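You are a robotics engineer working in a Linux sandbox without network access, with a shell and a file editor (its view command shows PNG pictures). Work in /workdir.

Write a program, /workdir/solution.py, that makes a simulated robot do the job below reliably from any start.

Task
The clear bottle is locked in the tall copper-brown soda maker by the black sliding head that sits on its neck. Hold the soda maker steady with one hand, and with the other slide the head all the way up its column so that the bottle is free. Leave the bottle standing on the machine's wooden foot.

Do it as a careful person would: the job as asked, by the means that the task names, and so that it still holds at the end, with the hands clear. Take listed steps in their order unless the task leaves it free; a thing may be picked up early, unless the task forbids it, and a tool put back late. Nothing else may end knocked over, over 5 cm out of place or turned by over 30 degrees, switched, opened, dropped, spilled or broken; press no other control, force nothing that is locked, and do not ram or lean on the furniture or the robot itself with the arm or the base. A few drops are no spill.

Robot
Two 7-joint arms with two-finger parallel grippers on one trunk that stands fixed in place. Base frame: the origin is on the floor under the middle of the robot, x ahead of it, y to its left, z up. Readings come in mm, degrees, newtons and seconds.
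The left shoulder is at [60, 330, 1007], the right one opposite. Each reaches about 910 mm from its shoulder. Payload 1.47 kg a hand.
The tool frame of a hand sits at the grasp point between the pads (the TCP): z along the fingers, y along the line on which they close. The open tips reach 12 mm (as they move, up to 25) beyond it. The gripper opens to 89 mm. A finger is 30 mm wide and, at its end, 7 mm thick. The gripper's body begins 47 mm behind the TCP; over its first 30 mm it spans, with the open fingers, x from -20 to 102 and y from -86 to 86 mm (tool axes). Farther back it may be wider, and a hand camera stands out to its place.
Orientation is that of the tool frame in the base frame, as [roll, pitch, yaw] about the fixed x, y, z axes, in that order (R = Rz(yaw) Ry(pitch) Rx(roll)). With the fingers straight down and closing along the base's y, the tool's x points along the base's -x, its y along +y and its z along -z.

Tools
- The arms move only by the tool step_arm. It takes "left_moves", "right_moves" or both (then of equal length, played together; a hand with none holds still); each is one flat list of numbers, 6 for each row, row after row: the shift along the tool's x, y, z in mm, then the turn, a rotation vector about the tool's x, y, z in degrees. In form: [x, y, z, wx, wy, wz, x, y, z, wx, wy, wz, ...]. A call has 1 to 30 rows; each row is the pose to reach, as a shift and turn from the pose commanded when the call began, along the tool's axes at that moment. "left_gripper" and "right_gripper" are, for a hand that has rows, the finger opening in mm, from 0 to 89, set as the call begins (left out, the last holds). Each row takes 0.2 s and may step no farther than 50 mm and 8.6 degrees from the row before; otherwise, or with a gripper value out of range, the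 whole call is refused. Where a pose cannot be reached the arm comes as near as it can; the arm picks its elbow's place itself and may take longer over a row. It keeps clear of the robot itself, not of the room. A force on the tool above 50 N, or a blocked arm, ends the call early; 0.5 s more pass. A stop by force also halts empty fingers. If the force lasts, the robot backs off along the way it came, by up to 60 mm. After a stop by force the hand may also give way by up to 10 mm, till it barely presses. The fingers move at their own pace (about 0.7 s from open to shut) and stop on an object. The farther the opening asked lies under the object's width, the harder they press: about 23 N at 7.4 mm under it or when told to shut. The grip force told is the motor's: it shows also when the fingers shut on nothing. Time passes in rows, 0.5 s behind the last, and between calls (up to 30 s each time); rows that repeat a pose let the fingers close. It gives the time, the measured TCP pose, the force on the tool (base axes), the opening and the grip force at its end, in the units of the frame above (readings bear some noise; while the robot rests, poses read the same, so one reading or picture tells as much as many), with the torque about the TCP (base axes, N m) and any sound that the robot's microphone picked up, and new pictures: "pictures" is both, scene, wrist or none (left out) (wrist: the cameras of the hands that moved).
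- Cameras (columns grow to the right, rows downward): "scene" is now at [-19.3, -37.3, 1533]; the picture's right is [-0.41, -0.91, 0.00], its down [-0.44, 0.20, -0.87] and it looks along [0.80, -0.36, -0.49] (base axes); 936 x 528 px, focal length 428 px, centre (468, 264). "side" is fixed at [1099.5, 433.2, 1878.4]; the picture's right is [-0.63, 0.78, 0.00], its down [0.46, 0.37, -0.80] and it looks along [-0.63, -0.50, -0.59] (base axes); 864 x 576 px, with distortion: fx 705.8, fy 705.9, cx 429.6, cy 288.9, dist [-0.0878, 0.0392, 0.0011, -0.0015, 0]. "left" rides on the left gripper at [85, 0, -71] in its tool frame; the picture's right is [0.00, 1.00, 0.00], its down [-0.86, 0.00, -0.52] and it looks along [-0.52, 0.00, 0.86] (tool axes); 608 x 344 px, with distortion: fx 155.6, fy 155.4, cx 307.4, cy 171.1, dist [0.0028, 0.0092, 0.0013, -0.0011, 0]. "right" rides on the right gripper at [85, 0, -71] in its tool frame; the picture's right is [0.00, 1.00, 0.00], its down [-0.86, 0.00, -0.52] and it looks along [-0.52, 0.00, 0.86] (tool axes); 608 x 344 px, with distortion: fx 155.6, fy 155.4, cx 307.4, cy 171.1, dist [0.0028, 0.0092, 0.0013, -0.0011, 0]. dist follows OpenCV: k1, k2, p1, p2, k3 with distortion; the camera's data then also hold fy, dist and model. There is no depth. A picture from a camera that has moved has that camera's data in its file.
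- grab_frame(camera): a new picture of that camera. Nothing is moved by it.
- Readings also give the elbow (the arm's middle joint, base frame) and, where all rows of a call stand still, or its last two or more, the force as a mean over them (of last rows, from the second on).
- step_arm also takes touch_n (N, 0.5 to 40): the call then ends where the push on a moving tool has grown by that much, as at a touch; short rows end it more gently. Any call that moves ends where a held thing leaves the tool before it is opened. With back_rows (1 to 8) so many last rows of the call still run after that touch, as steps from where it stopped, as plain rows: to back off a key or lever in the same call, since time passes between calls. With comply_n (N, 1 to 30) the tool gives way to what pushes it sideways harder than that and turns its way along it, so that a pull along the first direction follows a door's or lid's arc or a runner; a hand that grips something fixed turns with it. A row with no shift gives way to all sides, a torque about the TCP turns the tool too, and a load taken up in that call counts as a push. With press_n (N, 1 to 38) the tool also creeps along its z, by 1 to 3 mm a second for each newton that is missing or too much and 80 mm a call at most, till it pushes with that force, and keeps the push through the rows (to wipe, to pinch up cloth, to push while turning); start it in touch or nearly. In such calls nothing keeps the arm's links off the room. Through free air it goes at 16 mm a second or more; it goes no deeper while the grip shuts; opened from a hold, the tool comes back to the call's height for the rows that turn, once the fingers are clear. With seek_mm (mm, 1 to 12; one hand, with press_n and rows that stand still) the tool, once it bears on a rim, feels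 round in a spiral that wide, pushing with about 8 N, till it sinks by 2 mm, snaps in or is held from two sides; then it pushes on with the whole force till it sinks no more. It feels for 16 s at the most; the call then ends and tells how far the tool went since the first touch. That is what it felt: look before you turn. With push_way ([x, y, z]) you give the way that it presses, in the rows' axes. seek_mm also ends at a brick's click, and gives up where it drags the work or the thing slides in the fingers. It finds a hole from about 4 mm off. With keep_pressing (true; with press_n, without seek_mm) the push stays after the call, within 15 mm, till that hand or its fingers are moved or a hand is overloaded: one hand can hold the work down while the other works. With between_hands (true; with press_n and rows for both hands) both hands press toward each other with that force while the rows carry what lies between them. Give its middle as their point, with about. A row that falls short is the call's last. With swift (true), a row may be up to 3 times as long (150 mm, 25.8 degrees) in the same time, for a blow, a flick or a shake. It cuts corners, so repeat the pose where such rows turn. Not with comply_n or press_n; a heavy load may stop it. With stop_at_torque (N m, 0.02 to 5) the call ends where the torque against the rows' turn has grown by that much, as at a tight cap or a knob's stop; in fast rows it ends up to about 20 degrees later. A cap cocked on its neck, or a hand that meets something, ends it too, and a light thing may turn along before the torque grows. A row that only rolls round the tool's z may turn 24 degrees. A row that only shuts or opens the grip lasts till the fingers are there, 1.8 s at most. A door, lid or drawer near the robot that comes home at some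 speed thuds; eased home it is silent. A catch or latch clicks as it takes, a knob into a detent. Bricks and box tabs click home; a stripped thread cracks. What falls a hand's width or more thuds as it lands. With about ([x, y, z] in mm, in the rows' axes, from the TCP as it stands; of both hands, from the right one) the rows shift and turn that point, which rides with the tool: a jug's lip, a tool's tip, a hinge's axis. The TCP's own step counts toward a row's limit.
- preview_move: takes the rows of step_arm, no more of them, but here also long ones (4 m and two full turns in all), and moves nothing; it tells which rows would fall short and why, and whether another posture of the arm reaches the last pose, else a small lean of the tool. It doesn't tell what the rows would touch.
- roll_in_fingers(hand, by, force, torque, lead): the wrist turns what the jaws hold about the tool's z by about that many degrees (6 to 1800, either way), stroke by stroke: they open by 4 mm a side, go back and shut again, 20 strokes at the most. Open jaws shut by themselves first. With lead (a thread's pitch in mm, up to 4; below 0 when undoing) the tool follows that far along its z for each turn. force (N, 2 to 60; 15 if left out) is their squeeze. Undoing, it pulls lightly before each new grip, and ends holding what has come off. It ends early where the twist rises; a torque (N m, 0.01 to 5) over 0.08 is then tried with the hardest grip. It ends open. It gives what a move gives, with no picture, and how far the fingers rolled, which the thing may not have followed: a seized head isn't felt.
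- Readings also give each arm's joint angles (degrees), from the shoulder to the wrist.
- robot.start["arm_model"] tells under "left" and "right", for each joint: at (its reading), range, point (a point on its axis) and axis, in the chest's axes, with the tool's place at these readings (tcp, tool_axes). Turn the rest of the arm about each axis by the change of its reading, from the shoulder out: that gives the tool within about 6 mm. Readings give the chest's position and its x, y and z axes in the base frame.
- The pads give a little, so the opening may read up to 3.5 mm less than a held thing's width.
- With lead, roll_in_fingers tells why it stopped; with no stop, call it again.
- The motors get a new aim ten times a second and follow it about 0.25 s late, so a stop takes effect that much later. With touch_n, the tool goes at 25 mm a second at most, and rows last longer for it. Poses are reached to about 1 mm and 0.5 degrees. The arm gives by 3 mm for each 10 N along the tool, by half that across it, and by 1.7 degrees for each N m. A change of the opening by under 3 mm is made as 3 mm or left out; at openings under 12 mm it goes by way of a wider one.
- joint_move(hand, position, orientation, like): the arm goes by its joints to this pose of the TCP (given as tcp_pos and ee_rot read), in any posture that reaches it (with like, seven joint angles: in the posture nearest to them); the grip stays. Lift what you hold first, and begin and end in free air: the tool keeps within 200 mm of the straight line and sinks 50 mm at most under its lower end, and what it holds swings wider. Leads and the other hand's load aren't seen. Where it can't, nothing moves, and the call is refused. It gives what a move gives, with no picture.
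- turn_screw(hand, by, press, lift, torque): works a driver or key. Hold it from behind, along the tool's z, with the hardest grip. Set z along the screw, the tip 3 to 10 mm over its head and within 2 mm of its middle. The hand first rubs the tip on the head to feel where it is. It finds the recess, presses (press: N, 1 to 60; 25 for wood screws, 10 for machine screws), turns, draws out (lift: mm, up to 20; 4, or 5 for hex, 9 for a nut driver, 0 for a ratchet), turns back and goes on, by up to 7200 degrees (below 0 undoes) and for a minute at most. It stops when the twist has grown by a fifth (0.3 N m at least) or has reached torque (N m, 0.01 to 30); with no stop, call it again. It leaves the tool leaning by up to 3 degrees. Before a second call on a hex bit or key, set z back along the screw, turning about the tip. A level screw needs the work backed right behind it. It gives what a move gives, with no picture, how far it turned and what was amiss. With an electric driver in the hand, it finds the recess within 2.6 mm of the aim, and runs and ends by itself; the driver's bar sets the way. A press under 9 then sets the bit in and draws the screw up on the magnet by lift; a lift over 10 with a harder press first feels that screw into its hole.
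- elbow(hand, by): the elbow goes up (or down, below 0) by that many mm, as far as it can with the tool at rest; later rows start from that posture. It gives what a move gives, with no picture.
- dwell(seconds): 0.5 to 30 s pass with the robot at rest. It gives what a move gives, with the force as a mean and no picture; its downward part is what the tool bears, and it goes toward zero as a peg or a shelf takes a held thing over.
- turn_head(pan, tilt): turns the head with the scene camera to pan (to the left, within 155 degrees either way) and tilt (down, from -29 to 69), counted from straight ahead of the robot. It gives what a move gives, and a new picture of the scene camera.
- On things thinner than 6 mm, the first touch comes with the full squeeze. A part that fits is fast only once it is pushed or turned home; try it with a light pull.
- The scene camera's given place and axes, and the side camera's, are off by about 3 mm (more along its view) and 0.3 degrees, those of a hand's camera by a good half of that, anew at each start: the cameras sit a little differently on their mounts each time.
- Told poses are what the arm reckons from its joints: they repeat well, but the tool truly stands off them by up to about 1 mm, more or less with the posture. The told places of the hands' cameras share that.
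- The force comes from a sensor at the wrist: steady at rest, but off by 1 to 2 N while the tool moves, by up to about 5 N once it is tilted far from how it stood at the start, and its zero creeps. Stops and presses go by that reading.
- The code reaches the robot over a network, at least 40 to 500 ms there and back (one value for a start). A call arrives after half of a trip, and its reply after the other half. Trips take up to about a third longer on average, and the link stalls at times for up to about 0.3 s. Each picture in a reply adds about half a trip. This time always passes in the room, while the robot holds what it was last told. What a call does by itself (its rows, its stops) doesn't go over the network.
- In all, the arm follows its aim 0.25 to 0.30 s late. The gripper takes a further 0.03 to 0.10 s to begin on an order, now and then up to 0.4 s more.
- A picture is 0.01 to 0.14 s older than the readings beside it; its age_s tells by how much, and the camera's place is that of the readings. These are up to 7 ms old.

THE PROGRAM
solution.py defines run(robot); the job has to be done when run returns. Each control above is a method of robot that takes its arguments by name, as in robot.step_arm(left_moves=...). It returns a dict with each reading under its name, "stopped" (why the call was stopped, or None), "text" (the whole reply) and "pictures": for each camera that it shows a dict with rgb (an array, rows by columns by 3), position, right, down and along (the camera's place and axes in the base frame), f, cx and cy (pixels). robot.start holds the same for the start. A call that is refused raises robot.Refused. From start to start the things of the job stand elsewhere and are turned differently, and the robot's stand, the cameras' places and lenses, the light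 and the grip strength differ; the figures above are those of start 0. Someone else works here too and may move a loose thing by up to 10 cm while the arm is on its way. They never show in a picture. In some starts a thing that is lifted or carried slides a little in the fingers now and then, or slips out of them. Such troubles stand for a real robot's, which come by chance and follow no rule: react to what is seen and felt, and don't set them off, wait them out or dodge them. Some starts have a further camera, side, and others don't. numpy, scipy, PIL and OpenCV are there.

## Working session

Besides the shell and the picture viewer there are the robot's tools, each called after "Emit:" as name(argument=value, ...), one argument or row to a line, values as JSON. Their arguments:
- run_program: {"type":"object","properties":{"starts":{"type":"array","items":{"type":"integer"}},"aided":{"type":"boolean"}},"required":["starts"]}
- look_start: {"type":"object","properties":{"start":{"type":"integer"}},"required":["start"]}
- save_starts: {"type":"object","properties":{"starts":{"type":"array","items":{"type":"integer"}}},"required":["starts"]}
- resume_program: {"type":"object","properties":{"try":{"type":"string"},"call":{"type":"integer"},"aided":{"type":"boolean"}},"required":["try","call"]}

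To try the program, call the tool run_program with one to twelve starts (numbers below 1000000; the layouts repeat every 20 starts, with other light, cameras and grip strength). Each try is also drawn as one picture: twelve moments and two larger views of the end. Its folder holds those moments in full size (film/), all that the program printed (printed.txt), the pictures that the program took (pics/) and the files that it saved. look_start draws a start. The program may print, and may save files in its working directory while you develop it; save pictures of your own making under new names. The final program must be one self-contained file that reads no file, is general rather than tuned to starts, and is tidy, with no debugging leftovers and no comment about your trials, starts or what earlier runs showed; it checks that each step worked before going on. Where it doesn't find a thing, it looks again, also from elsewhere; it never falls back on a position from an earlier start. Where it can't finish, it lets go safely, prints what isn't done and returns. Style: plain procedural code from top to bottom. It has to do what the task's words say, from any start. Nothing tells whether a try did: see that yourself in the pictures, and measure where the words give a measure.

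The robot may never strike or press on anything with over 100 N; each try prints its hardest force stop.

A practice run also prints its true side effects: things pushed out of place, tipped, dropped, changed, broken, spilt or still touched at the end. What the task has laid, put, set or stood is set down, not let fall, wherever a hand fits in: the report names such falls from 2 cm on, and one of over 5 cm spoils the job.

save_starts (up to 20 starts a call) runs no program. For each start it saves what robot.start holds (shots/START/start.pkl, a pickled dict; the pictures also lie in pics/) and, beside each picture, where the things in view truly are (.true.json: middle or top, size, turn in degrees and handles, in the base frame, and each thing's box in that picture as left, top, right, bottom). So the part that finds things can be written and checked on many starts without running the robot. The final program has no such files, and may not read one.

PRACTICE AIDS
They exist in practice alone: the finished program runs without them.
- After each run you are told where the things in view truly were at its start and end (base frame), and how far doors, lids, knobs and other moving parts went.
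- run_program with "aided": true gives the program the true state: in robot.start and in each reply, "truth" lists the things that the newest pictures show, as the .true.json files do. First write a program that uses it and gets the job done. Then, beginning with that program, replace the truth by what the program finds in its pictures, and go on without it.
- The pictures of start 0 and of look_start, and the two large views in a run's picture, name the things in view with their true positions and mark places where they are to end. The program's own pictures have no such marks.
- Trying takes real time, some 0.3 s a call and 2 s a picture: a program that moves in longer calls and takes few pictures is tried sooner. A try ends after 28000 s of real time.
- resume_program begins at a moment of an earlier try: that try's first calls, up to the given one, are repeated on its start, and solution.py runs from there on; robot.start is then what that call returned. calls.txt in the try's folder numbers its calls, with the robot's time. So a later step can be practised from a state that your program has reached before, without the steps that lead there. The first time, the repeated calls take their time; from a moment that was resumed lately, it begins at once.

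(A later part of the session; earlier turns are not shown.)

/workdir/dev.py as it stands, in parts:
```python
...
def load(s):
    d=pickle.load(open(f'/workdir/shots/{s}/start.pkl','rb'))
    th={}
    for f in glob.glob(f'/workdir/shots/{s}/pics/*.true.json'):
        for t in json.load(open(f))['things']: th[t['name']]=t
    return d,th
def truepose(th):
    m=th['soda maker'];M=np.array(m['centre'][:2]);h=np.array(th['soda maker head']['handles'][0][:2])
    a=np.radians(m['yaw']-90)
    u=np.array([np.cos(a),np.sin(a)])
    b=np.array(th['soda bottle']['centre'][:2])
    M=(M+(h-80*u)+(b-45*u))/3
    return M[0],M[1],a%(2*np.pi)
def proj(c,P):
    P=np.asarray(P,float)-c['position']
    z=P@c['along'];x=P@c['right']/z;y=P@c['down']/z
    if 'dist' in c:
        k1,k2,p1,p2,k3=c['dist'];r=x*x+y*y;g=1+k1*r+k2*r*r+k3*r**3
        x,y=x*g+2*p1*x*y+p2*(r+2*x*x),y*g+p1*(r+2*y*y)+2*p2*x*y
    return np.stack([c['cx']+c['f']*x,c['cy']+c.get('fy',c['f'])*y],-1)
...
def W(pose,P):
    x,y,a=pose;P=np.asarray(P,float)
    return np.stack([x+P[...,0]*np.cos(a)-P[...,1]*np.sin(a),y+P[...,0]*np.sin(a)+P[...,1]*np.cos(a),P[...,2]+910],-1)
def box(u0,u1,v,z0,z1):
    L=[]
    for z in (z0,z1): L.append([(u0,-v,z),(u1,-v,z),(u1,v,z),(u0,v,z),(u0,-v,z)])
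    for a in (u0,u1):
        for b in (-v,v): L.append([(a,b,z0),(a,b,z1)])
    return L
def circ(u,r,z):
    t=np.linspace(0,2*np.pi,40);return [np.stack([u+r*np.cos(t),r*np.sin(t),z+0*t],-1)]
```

Emit:
run_program(
  starts=[9,17,7,3],
  aided=true,
)

```text
start 9: the program ran to its end; ended at 26 s after 6 calls; force stops 0; side effects: none; picture: runs/006_start9/film.png
truly, at the start (base frame, mm): soda maker middle [739.0, -194.0, 1144.0], turned -89.0 degrees; soda maker head middle [705.0, -194.0, 1158.0], slid to 152.0 (shut 0.0, open 155.0); soda bottle middle [694.0, -194.0, 1028.0], turned 1.0 degrees; gas button middle [714.0, -194.0, 1189.0], slid to -0.0 (shut 0.0, open 6.0); sponge middle [620.0, 80.0, 926.0]
truly, at the end (base frame, mm): soda maker middle [739.0, -194.0, 1144.0], turned -89.0 degrees; soda maker head middle [705.0, -194.0, 1158.0], slid to 152.0 (shut 0.0, open 155.0); soda bottle middle [694.0, -194.0, 1028.0], turned 1.0 degrees; gas button middle [714.0, -194.0, 1189.0], slid to -0.0 (shut 0.0, open 6.0); toaster lever middle [831.0, -460.0, 1036.0], slid to -0.0 (shut 0.0, open 76.0); toaster cancel button middle [725.0, -430.0, 948.0], slid to -0.0 (shut 0.0, open 2.0); toaster middle [862.0, -460.0, 1005.0], turned -90.0 degrees; toaster browning dial middle [722.0, -490.0, 948.0], turned to 100.0 degrees (shut 0.0, open 250.0); dishwasher stop cock middle [1074.0, -260.0, 1090.0], turned to 0.0 degrees (shut 0.0, open 90.0); sponge middle [620.0, 80.0, 926.0]; dishwasher program dial middle [523.0, -110.0, 777.0], turned to 0.0 degrees (shut 0.0, open 240.0); toaster plug middle [1138.0, -400.0, 1060.0], turned -90.0 degrees; toaster cord middle [1083.0, -412.0, 940.0]; baby bottle middle [630.0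, -680.0, 992.0], turned -90.0 degrees; dishwasher power button middle [532.0, -50.0, 771.0], slid to -0.0 (shut 0.0, open 2.0)
truly, parts that move: soda maker head slides from 0 (shut) to 155 (open) mm: 152 at the start, 152 to 152 on the way, 152 at the end; gas button slides from 0 (shut) to 6 (open) mm: -0 at the start, -0 to -0 on the way, -0 at the end; toaster cancel button slides from 0 (shut) to 2 (open) mm: -0 at the start, -0 to -0 on the way, -0 at the end; toaster browning dial turns from 0 (shut) to 250 (open) degrees: 100 at the start, 100 to 100 on the way, 100 at the end; toaster lever slides from 0 (shut) to 76 (open) mm: -0 at the start, -0 to -0 on the way, -0 at the end; dishwasher stop cock turns from 0 (shut) to 90 (open) degrees: 0 at the start, 0 to 0 on the way, 0 at the end; dishwasher program dial turns from 0 (shut) to 240 (open) degrees: 0 at the start, 0 to 0 on the way, 0 at the end; dishwasher power button slides from 0 (shut) to 2 (open) mm: -0 at the start, -0 to -0 on the way, -0 at the end
right [-61.  -0.  37.  72.  24. 120. 100.] [-45.  -0.  20.  72.  24. 120. 100.] [-44.  -0.  20.  72.  24. 120. 100.] elbow off 0.0 0.0 tcp off 0.0 5.8 None []
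right [-58.  25.  51.  59.  20.  99.  18.] [-45.  21.  28.  58.  30. 102.  13.] [-44.  21.  26.  58.  31. 102.  13.] elbow off 26.0 2.0 tcp off 1.0 9.7 None []
right [-53.  56.  69.  65.  27.  66. -87.] [-46.  47.  49.  63.  45.  73. -93.] [-46.  47.  50.  64.  45.  72. -94.] elbow off 38.0 1.0 tcp off 0.0 13.7 None []
left [ 94. -21. -27.  91. -67.  88. -93.] [ 98. -21. -30.  91. -68.  90. -93.] [ 96. -21. -29.  91. -67.  89. -93.] elbow off 4.0 3.0 tcp off 1.0 17.7 None []
left [ 71.  -6.  -5.  99. -94.  66. -31.] [ 96.  -7. -28. 100. -97.  69. -31.] [ 93.  -7. -25. 100. -96.  68. -31.] elbow off 11.0 2.0 tcp off 2.0 21.6 None []
left [  46.   13.   13.  103. -113.   54.   31.] [  87.   14.  -33.  102. -107.   46.   34.] [  87.   14.  -32.  102. -107.   46.   34.] elbow off 41.0 1.0 tcp off 1.0 25.5 None []

start 17: the program ran to its end; ended at 26 s after 6 calls; force stops 0; side effects: none; picture: runs/006_start17/film.png
truly, at the start (base frame, mm): soda maker middle [711.0, -240.0, 1144.0], turned -83.0 degrees; soda maker head middle [678.0, -244.0, 1158.0], slid to 152.0 (shut 0.0, open 155.0); soda bottle middle [667.0, -246.0, 1028.0], turned 7.0 degrees; gas button middle [687.0, -243.0, 1189.0], slid to -0.0 (shut 0.0, open 6.0); sponge middle [670.0, 130.0, 926.0]
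truly, at the end (base frame, mm): soda maker middle [711.0, -240.0, 1144.0], turned -83.0 degrees; soda maker head middle [678.0, -244.0, 1158.0], slid to 152.0 (shut 0.0, open 155.0); soda bottle middle [667.0, -246.0, 1028.0], turned 7.0 degrees; gas button middle [687.0, -243.0, 1189.0], slid to -0.0 (shut 0.0, open 6.0); toaster lever middle [881.0, -410.0, 1036.0], slid to -0.0 (shut 0.0, open 76.0); toaster browning dial middle [772.0, -440.0, 948.0], turned to 100.0 degrees (shut 0.0, open 250.0); toaster middle [912.0, -410.0, 1005.0], turned -90.0 degrees; baby bottle middle [680.0, -630.0, 992.0], turned -90.0 degrees; bottle warmer middle [844.0, -690.0, 957.0], turned -90.0 degrees; empty baby bottle middle [680.0, -720.0, 992.0], turned -90.0 degrees; bottle warmer switch middle [774.0, -712.0, 937.0], turned to -10.0 degrees (shut -10.0, open 10.0); dishwasher stop cock middle [1124.0, -210.0, 1090.0], turned to 0.0 degrees (shut 0.0, open 90.0); dishwasher program dial middle [573.0, -60.0, 777.0], turned to 0.0 degrees (shut 0.0, open 240.0); toaster cord middle [1133.0, -362.0, 940.0]; sponge middle [670.0, 130.0, 926.0]
truly, parts that move: soda maker head slides from 0 (shut) to 155 (open) mm: 152 at the start, 152 to 152 on the way, 152 at the end; gas button slides from 0 (shut) to 6 (open) mm: -0 at the start, -0 to -0 on the way, -0 at the end; toaster lever slides from 0 (shut) to 76 (open) mm: -0 at the start, -0 to -0 on the way, -0 at the end; toaster browning dial turns from 0 (shut) to 250 (open) degrees: 100 at the start, 100 to 100 on the way, 100 at the end; bottle warmer switch turns from -10 (shut) to 10 (open) degrees: -10 at the start, -10 to -10 on the way, -10 at the end; dishwasher stop cock turns from 0 (shut) to 90 (open) degrees: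 0 at the start, 0 to 0 on the way, 0 at the end; dishwasher program dial turns from 0 (shut) to 240 (open) degrees: 0 at the start, 0 to 0 on the way, 0 at the end
right [  11.   -8.  -24.   68.    1.  112. -126.] [  72.  -23.  -57.   67.  -21.  116. -109.] [  71.  -24.  -56.   68.  -21.  116. -109.] elbow off 82.0 2.0 tcp off 1.0 5.7 None []
right [ -40.    3.  -11.   52.   22.  109. -103.] [ 67. -25. -73.  53. -19. 109. -82.] [ 68. -24. -76.  51. -18. 109. -83.] elbow off 78.0 6.0 tcp off 1.0 9.5 None []
right [-37.  53.  30.  44.  54.  92. -93.] [130. -73. -89.  47.  -2.  81. -76.] [130. -73. -88.  47.  -3.  82. -76.] elbow off 73.0 2.0 tcp off 2.0 14.1 None []
left [-62. -12.  91.  90. -68. 100.  94.] [-65. -30.  79.  92. -51.  85.  87.] [-66. -31.  78.  92. -50.  85.  86.] elbow off 81.0 7.0 tcp off 1.0 18.2 None []
left [ -21.   14.   95.  106. -107.   89.   45.] [-34. -24.  81. 106. -76.  54.  45.] [-34. -26.  80. 106. -75.  52.  46.] elbow off 175.0 7.0 tcp off 1.0 22.0 None []
left [   4.   31.   73.  103. -129.   70.   21.] [-62. -34. 104.  98. -94.  23.  41.] [-62. -35. 103.  98. -94.  22.  41.] elbow off 233.0 5.0 tcp off 1.0 26.0 None []

start 7: the program ran to its end; ended at 16 s after 4 calls; force stops 0; side effects: none; picture: runs/006_start7/film.png
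truly, at the start (base frame, mm): soda maker middle [609.0, -162.0, 1144.0], turned -73.0 degrees; soda maker head middle [577.0, -172.0, 1158.0], slid to 152.0 (shut 0.0, open 155.0); soda bottle middle [566.0, -175.0, 1028.0], turned 17.0 degrees; gas button middle [585.0, -169.0, 1189.0], slid to -0.0 (shut 0.0, open 6.0); sponge middle [620.0, 130.0, 926.0]
truly, at the end (base frame, mm): soda maker middle [609.0, -162.0, 1144.0], turned -73.0 degrees; soda maker head middle [577.0, -172.0, 1158.0], slid to 152.0 (shut 0.0, open 155.0); soda bottle middle [566.0, -175.0, 1028.0], turned 17.0 degrees; gas button middle [585.0, -169.0, 1189.0], slid to -0.0 (shut 0.0, open 6.0); sponge middle [620.0, 130.0, 926.0]; dishwasher program dial middle [523.0, -60.0, 777.0], turned to 0.0 degrees (shut 0.0, open 240.0); dishwasher power button middle [532.0, 0.0, 771.0], slid to -0.0 (shut 0.0, open 2.0)
truly, parts that move: soda maker head slides from 0 (shut) to 155 (open) mm: 152 at the start, 152 to 152 on the way, 152 at the end; gas button slides from 0 (shut) to 6 (open) mm: -0 at the start, -0 to -0 on the way, -0 at the end; dishwasher power button slides from 0 (shut) to 2 (open) mm: -0 at the start, -0 to -0 on the way, -0 at the end; dishwasher program dial turns from 0 (shut) to 240 (open) degrees: 0 at the start, 0 to 0 on the way, 0 at the end
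left [  86.  -26.  -67.   90.    9.  110. -134.] [ 104.  -47.  -62.   90.   -8.  110. -114.] [ 103.  -47.  -62.   90.   -8.  110. -115.] elbow off 100.0 4.0 tcp off 0.0 7.3 None []
left [  72.   -6.  -63.   99.   55.   88. -122.] [109. -47. -70. 103.  11.  66. -95.] [109. -46. -70. 103.  11.  65. -95.] elbow off 185.0 1.0 tcp off 1.0 11.2 None []
left [  59.   13.  -47.  104.   99.   62. -109.] [131. -49. -87. 109.  30.  15. -83.] [131. -50. -87. 109.  30.  15. -83.] elbow off 240.0 2.0 tcp off 1.0 15.1 None []
row 1 steps farther than a row can; nothing moved

start 3: the program ran to its end; ended at 26 s after 6 calls; force stops 0; side effects: none; picture: runs/006_start3/film.png
truly, at the start (base frame, mm): soda maker middle [782.0, -13.0, 1144.0], turned -105.0 degrees; soda maker head middle [749.0, -4.0, 1158.0], slid to 152.0 (shut 0.0, open 155.0); soda bottle middle [738.0, -1.0, 1028.0], turned -15.0 degrees
truly, at the end (base frame, mm): soda maker middle [782.0, -13.0, 1144.0], turned -105.0 degrees; soda maker head middle [749.0, -4.0, 1158.0], slid to 152.0 (shut 0.0, open 155.0); soda bottle middle [738.0, -1.0, 1028.0], turned -15.0 degrees; gas button middle [758.0, -7.0, 1189.0], slid to -0.0 (shut 0.0, open 6.0); sponge middle [620.0, 130.0, 926.0]; toaster lever middle [831.0, -410.0, 1036.0], slid to -0.0 (shut 0.0, open 76.0); toaster middle [862.0, -410.0, 1005.0], turned -90.0 degrees; dishwasher stop cock middle [1074.0, -210.0, 1090.0], turned to 0.0 degrees (shut 0.0, open 90.0); toaster browning dial middle [722.0, -440.0, 948.0], turned to 100.0 degrees (shut 0.0, open 250.0); dishwasher power button middle [532.0, 0.0, 771.0], slid to -0.0 (shut 0.0, open 2.0); dishwasher program dial middle [523.0, -60.0, 777.0], turned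 to 0.0 degrees (shut 0.0, open 240.0); toaster plug middle [1138.0, -350.0, 1060.0], turned -90.0 degrees; toaster cord middle [1083.0, -362.0, 940.0]
truly, parts that move: soda maker head slides from 0 (shut) to 155 (open) mm: 152 at the start, 152 to 152 on the way, 152 at the end; toaster browning dial turns from 0 (shut) to 250 (open) degrees: 100 at the start, 100 to 100 on the way, 100 at the end; toaster lever slides from 0 (shut) to 76 (open) mm: -0 at the start, -0 to -0 on the way, -0 at the end; gas button slides from 0 (shut) to 6 (open) mm: -0 at the start, -0 to -0 on the way, -0 at the end; dishwasher stop cock turns from 0 (shut) to 90 (open) degrees: 0 at the start, 0 to 0 on the way, 0 at the end; dishwasher power button slides from 0 (shut) to 2 (open) mm: -0 at the start, -0 to -0 on the way, -0 at the end; dishwasher program dial turns from 0 (shut) to 240 (open) degrees: 0 at the start, 0 to 0 on the way, 0 at the end
right [  12.  -17.  -22.   91.   -3.  113. -120.] [  42.  -24.  -40.   91.  -11.  115. -110.] [  41.  -23.  -40.   90.  -11.  115. -111.] elbow off 50.0 3.0 tcp off 0.0 6.4 None []
right [-32.   2.  17.  71.  29.  82. -92.] [ 39.   5. -60.  70.  35.  85. -95.] [ 36.   4. -56.  71.  34.  84. -95.] elbow off 13.0 5.0 tcp off 2.0 11.0 None []
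right [-46.  49.  76.  87.  31.  27. -84.] [  27.   30.  -37.   82.  101.   69. -103.] [  26.   29.  -35.   82.  100.   68. -103.] elbow off 192.0 3.0 tcp off 1.0 14.8 None []
left [  79.  -30.  -21.  113.  -24.   56. -127.] [ 103.  -37.  -35.  112.  -41.   64. -116.] [ 103.  -36.  -35.  112.  -41.   63. -116.] elbow off 68.0 2.0 tcp off 1.0 18.8 None []
left [  56.  -16.  -12.  128.  -18.   -2. -108.] [ 89. -21. -44. 122. -63.   6. -72.] [ 88. -20. -43. 122. -61.   6. -74.] elbow off 56.0 2.0 tcp off 1.0 22.6 None []
left [ 32.   1.  -6. 138.  -2. -49. -89.] [ 106.  -44.  -70.  127. -156.   32.   27.] [ 107.  -46.  -70.  128. -155.   33.   24.] elbow off 223.0 13.0 tcp off 1.0 26.4 None []
```

```bash
cd /workdir; cat > ov2.py <<'E'
from dev import *
import sys
L=box(-100,100,60,0,16)+circ(-58,34,16)+circ(-58,34,450)+circ(-58,34,300)+circ(-58,2,468)+box(-24,70,20,242,273)+box(70,90,30,253,263)+circ(25,12,284)+circ(45,25,220)+circ(45,40,16)+circ(45,40,140)
ims=[]
for run,tag,cn in [('003_start14','standoff','right'),('003_start14','standoff','left'),('004_start5','standoff','left'),('004_start5','standoff','right'),('004_start17','hold60','right'),('004_start3','tab35','left')]:
    r=dict(pickle.load(open(f'runs/{run}/log.pkl','rb')))[tag];c=r['pictures'][cn]
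    th={t['name']:t for t in r['truth']};p=truepose(th)
    k=2.4;x0=110;x1=500
    im=cv2.resize(c['rgb'][:300,x0:x1],None,fx=k,fy=k,interpolation=cv2.INTER_CUBIC)
    for l in L:
        q=((proj(c,W(p,l))-[x0,0])*k-.5)
        cv2.polylines(im,[np.round(q*16).astype(np.int32)],False,(0,255,255),1,cv2.LINE_AA,4)
    ims.append(im)
cv2.imwrite('pics/ov.png',np.vstack([np.hstack(ims[i:i+2]) for i in (0,2,4)])[...,::-1])
E
python3 ov2.py
```

```text
/workdir/ov2.py:12: RuntimeWarning: invalid value encountered in cast
  cv2.polylines(im,[np.round(q*16).astype(np.int32)],False,(0,255,255),1,cv2.LINE_AA,4)
```

View /workdir/pics/ov.png

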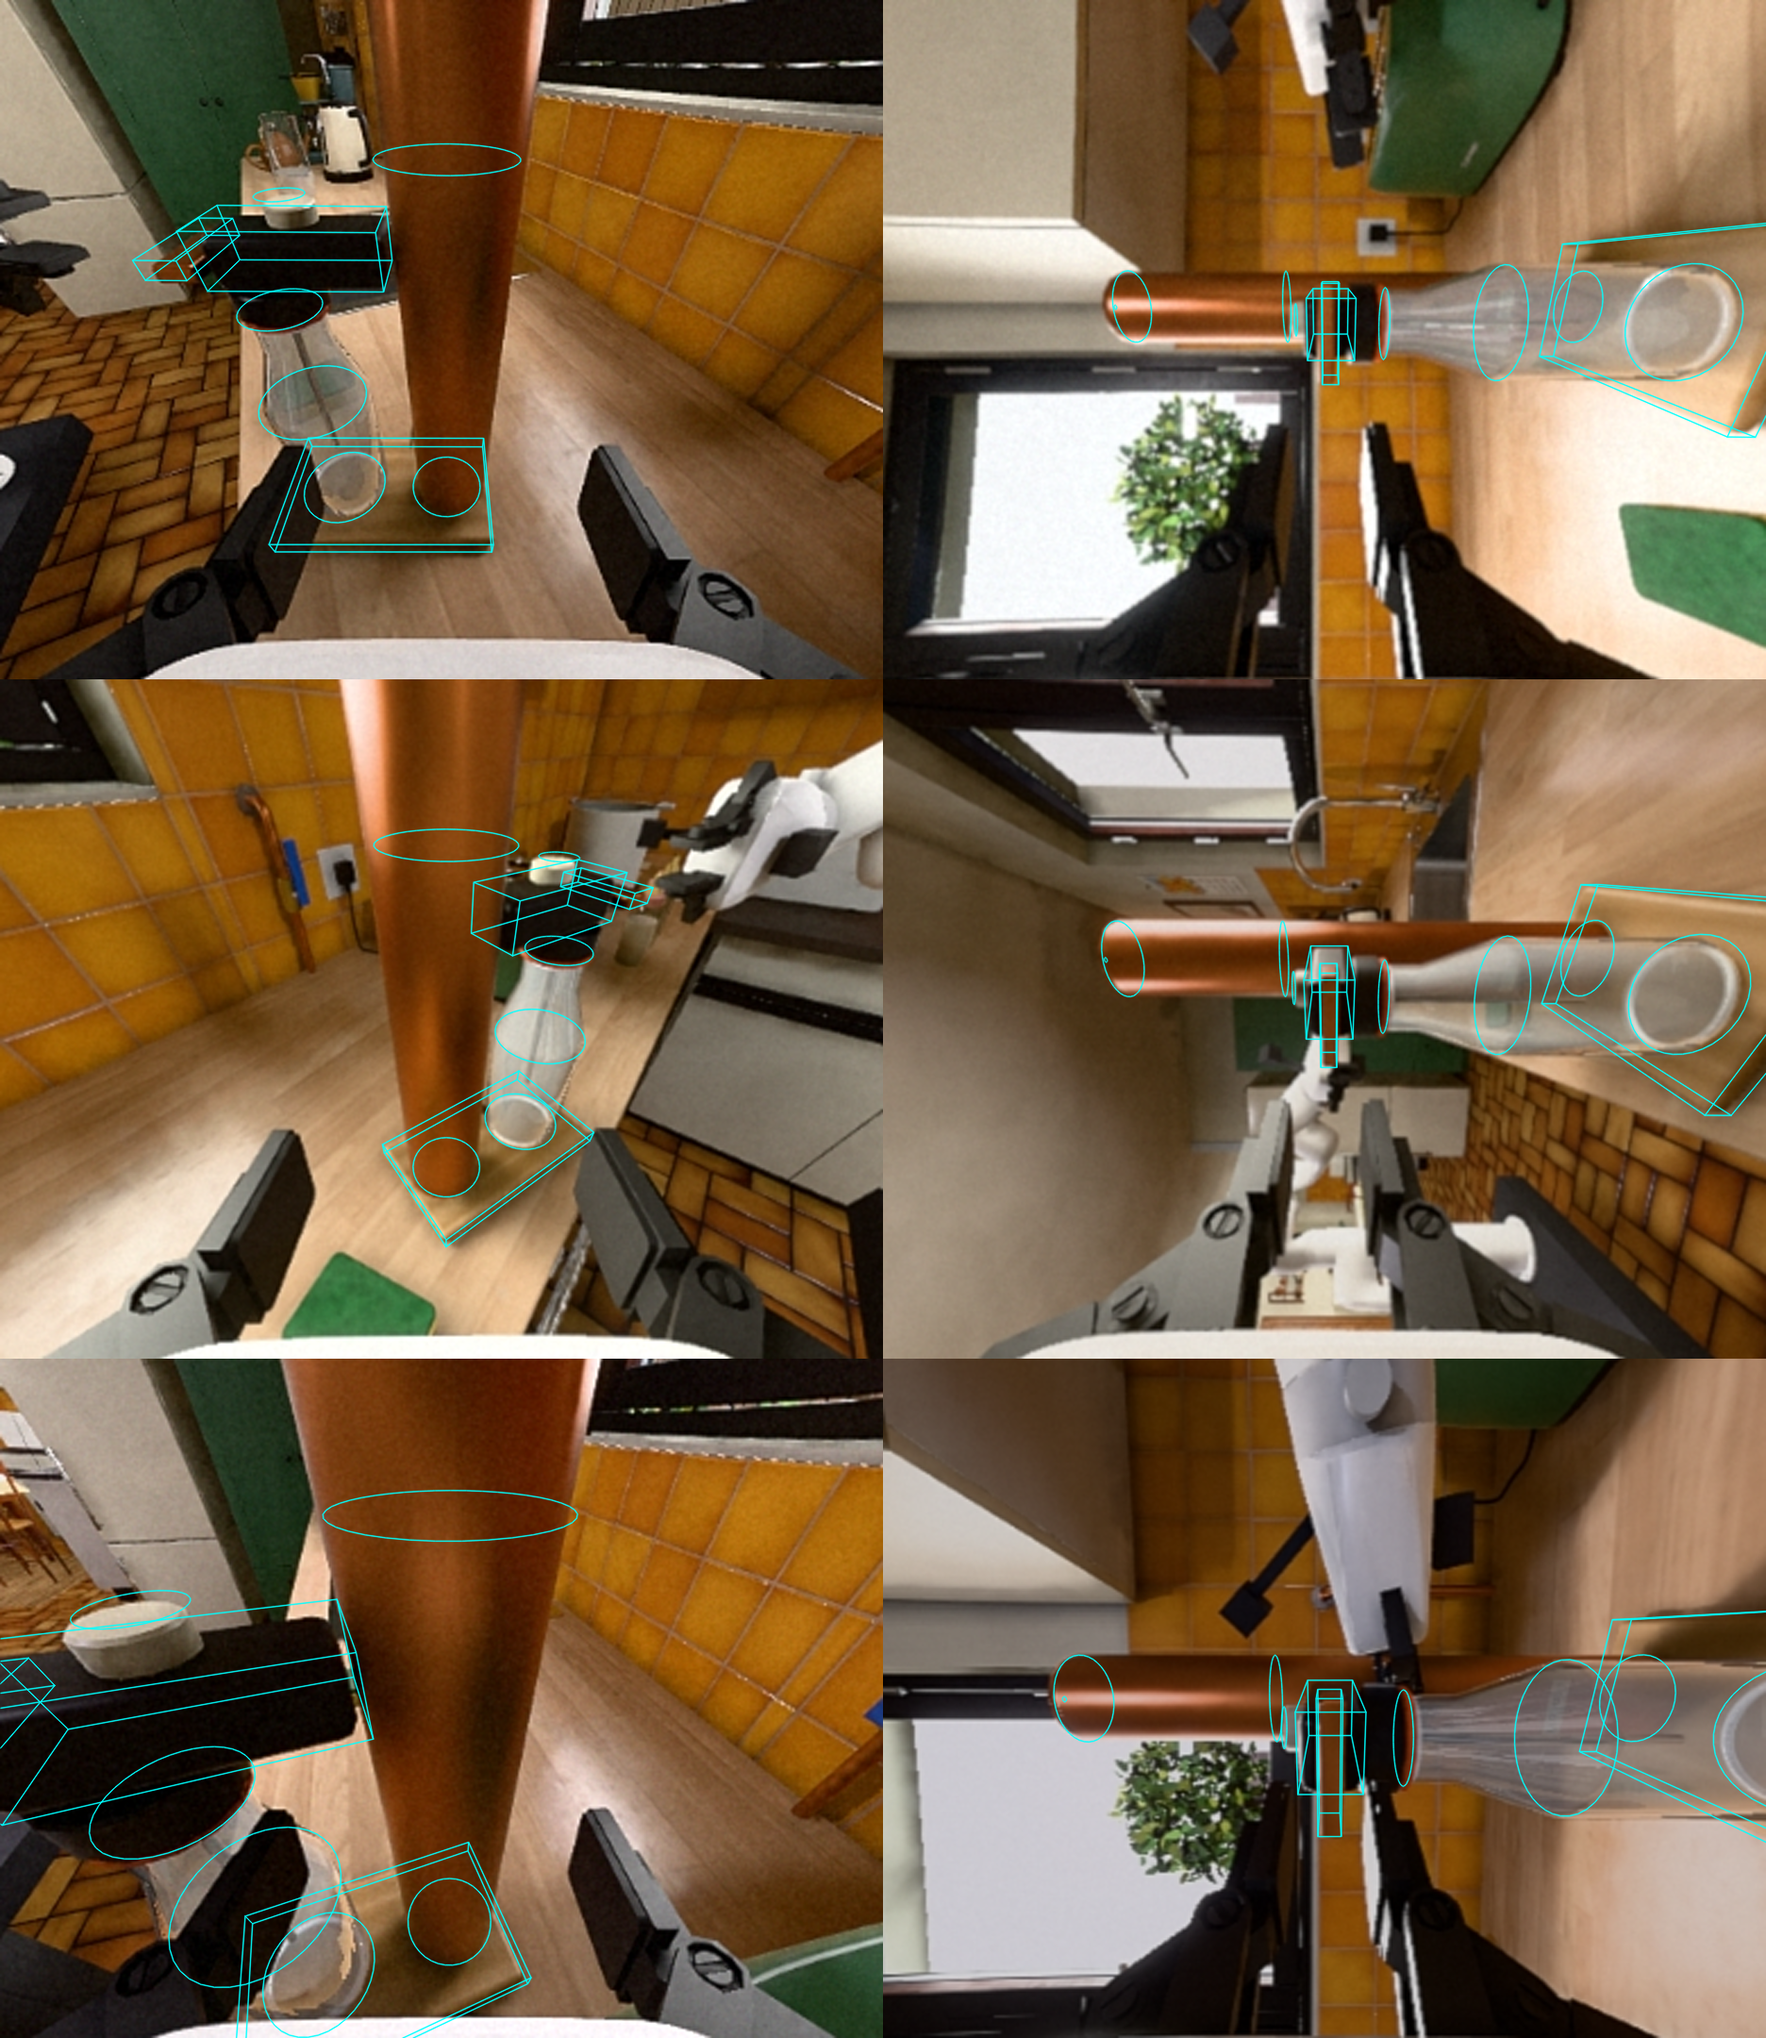

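Emit:
save_starts(
  starts=[20,21,22,23,24,25,26,27,28,29,30,31,32,33,34,35,36,37,38,39],
)

```text
shots/20: start.pkl, pics/000_scene.true.json, pics/000_right.true.json, pics/000_left.true.json, pics/000_side.true.json
shots/21: start.pkl, pics/000_scene.true.json, pics/000_right.true.json, pics/000_left.true.json, pics/000_side.true.json
shots/22: start.pkl, pics/000_scene.true.json, pics/000_right.true.json, pics/000_left.true.json, pics/000_side.true.json
shots/23: start.pkl, pics/000_scene.true.json, pics/000_right.true.json, pics/000_left.true.json, pics/000_side.true.json
shots/24: start.pkl, pics/000_scene.true.json, pics/000_right.true.json, pics/000_left.true.json, pics/000_side.true.json
shots/25: start.pkl, pics/000_scene.true.json, pics/000_right.true.json, pics/000_left.true.json, pics/000_side.true.json
shots/26: start.pkl, pics/000_scene.true.json, pics/000_right.true.json, pics/000_left.true.json, pics/000_side.true.json
shots/27: start.pkl, pics/000_scene.true.json, pics/000_right.true.json, pics/000_left.true.json, pics/000_side.true.json
shots/28: start.pkl, pics/000_scene.true.json, pics/000_right.true.json, pics/000_left.true.json, pics/000_side.true.json
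shots/29: start.pkl, pics/000_scene.true.json, pics/000_right.true.json, pics/000_left.true.json, pics/000_side.true.json
shots/30: start.pkl, pics/000_scene.true.json, pics/000_right.true.json, pics/000_left.true.json, pics/000_side.true.json
shots/31: start.pkl, pics/000_scene.true.json, pics/000_right.true.json, pics/000_left.true.json, pics/000_side.true.json
shots/32: start.pkl, pics/000_scene.true.json, pics/000_right.true.json, pics/000_left.true.json, pics/000_side.true.json
shots/33: start.pkl, pics/000_scene.true.json, pics/000_right.true.json, pics/000_left.true.json, pics/000_side.true.json
shots/34: start.pkl, pics/000_scene.true.json, pics/000_right.true.json, pics/000_left.true.json, pics/000_side.true.json
shots/35: start.pkl, pics/000_scene.true.json, pics/000_right.true.json, pics/000_left.true.json, pics/000_side.true.json
shots/36: start.pkl, pics/000_scene.true.json, pics/000_right.true.json, pics/000_left.true.json, pics/000_side.true.json
shots/37: start.pkl, pics/000_scene.true.json, pics/000_right.true.json, pics/000_left.true.json, pics/000_side.true.json
shots/38: start.pkl, pics/000_scene.true.json, pics/000_right.true.json, pics/000_left.true.json, pics/000_side.true.json
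shots/39: start.pkl, pics/000_scene.true.json, pics/000_right.true.json, pics/000_left.true.json, pics/000_side.true.json
```

Emit:
save_starts(
  starts=[40,41,42,43,44,45,46,47,48,49,50,51,52,53,54,55,56,57,58,59],
)

```text
shots/40: start.pkl, pics/000_scene.true.json, pics/000_right.true.json, pics/000_left.true.json, pics/000_side.true.json
shots/41: start.pkl, pics/000_scene.true.json, pics/000_right.true.json, pics/000_left.true.json, pics/000_side.true.json
shots/42: start.pkl, pics/000_scene.true.json, pics/000_right.true.json, pics/000_left.true.json, pics/000_side.true.json
shots/43: start.pkl, pics/000_scene.true.json, pics/000_right.true.json, pics/000_left.true.json, pics/000_side.true.json
shots/44: start.pkl, pics/000_scene.true.json, pics/000_right.true.json, pics/000_left.true.json, pics/000_side.true.json
shots/45: start.pkl, pics/000_scene.true.json, pics/000_right.true.json, pics/000_left.true.json, pics/000_side.true.json
shots/46: start.pkl, pics/000_scene.true.json, pics/000_right.true.json, pics/000_left.true.json, pics/000_side.true.json
shots/47: start.pkl, pics/000_scene.true.json, pics/000_right.true.json, pics/000_left.true.json, pics/000_side.true.json
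shots/48: start.pkl, pics/000_scene.true.json, pics/000_right.true.json, pics/000_left.true.json, pics/000_side.true.json
shots/49: start.pkl, pics/000_scene.true.json, pics/000_right.true.json, pics/000_left.true.json, pics/000_side.true.json
shots/50: start.pkl, pics/000_scene.true.json, pics/000_right.true.json, pics/000_left.true.json, pics/000_side.true.json
shots/51: start.pkl, pics/000_scene.true.json, pics/000_right.true.json, pics/000_left.true.json, pics/000_side.true.json
shots/52: start.pkl, pics/000_scene.true.json, pics/000_right.true.json, pics/000_left.true.json, pics/000_side.true.json
shots/53: start.pkl, pics/000_scene.true.json, pics/000_right.true.json, pics/000_left.true.json, pics/000_side.true.json
shots/54: start.pkl, pics/000_scene.true.json, pics/000_right.true.json, pics/000_left.true.json, pics/000_side.true.json
shots/55: start.pkl, pics/000_scene.true.json, pics/000_right.true.json, pics/000_left.true.json, pics/000_side.true.json
shots/56: start.pkl, pics/000_scene.true.json, pics/000_right.true.json, pics/000_left.true.json, pics/000_side.true.json
shots/57: start.pkl, pics/000_scene.true.json, pics/000_right.true.json, pics/000_left.true.json, pics/000_side.true.json
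shots/58: start.pkl, pics/000_scene.true.json, pics/000_right.true.json, pics/000_left.true.json, pics/000_side.true.json
shots/59: start.pkl, pics/000_scene.true.json, pics/000_right.true.json, pics/000_left.true.json, pics/000_side.true.json
```

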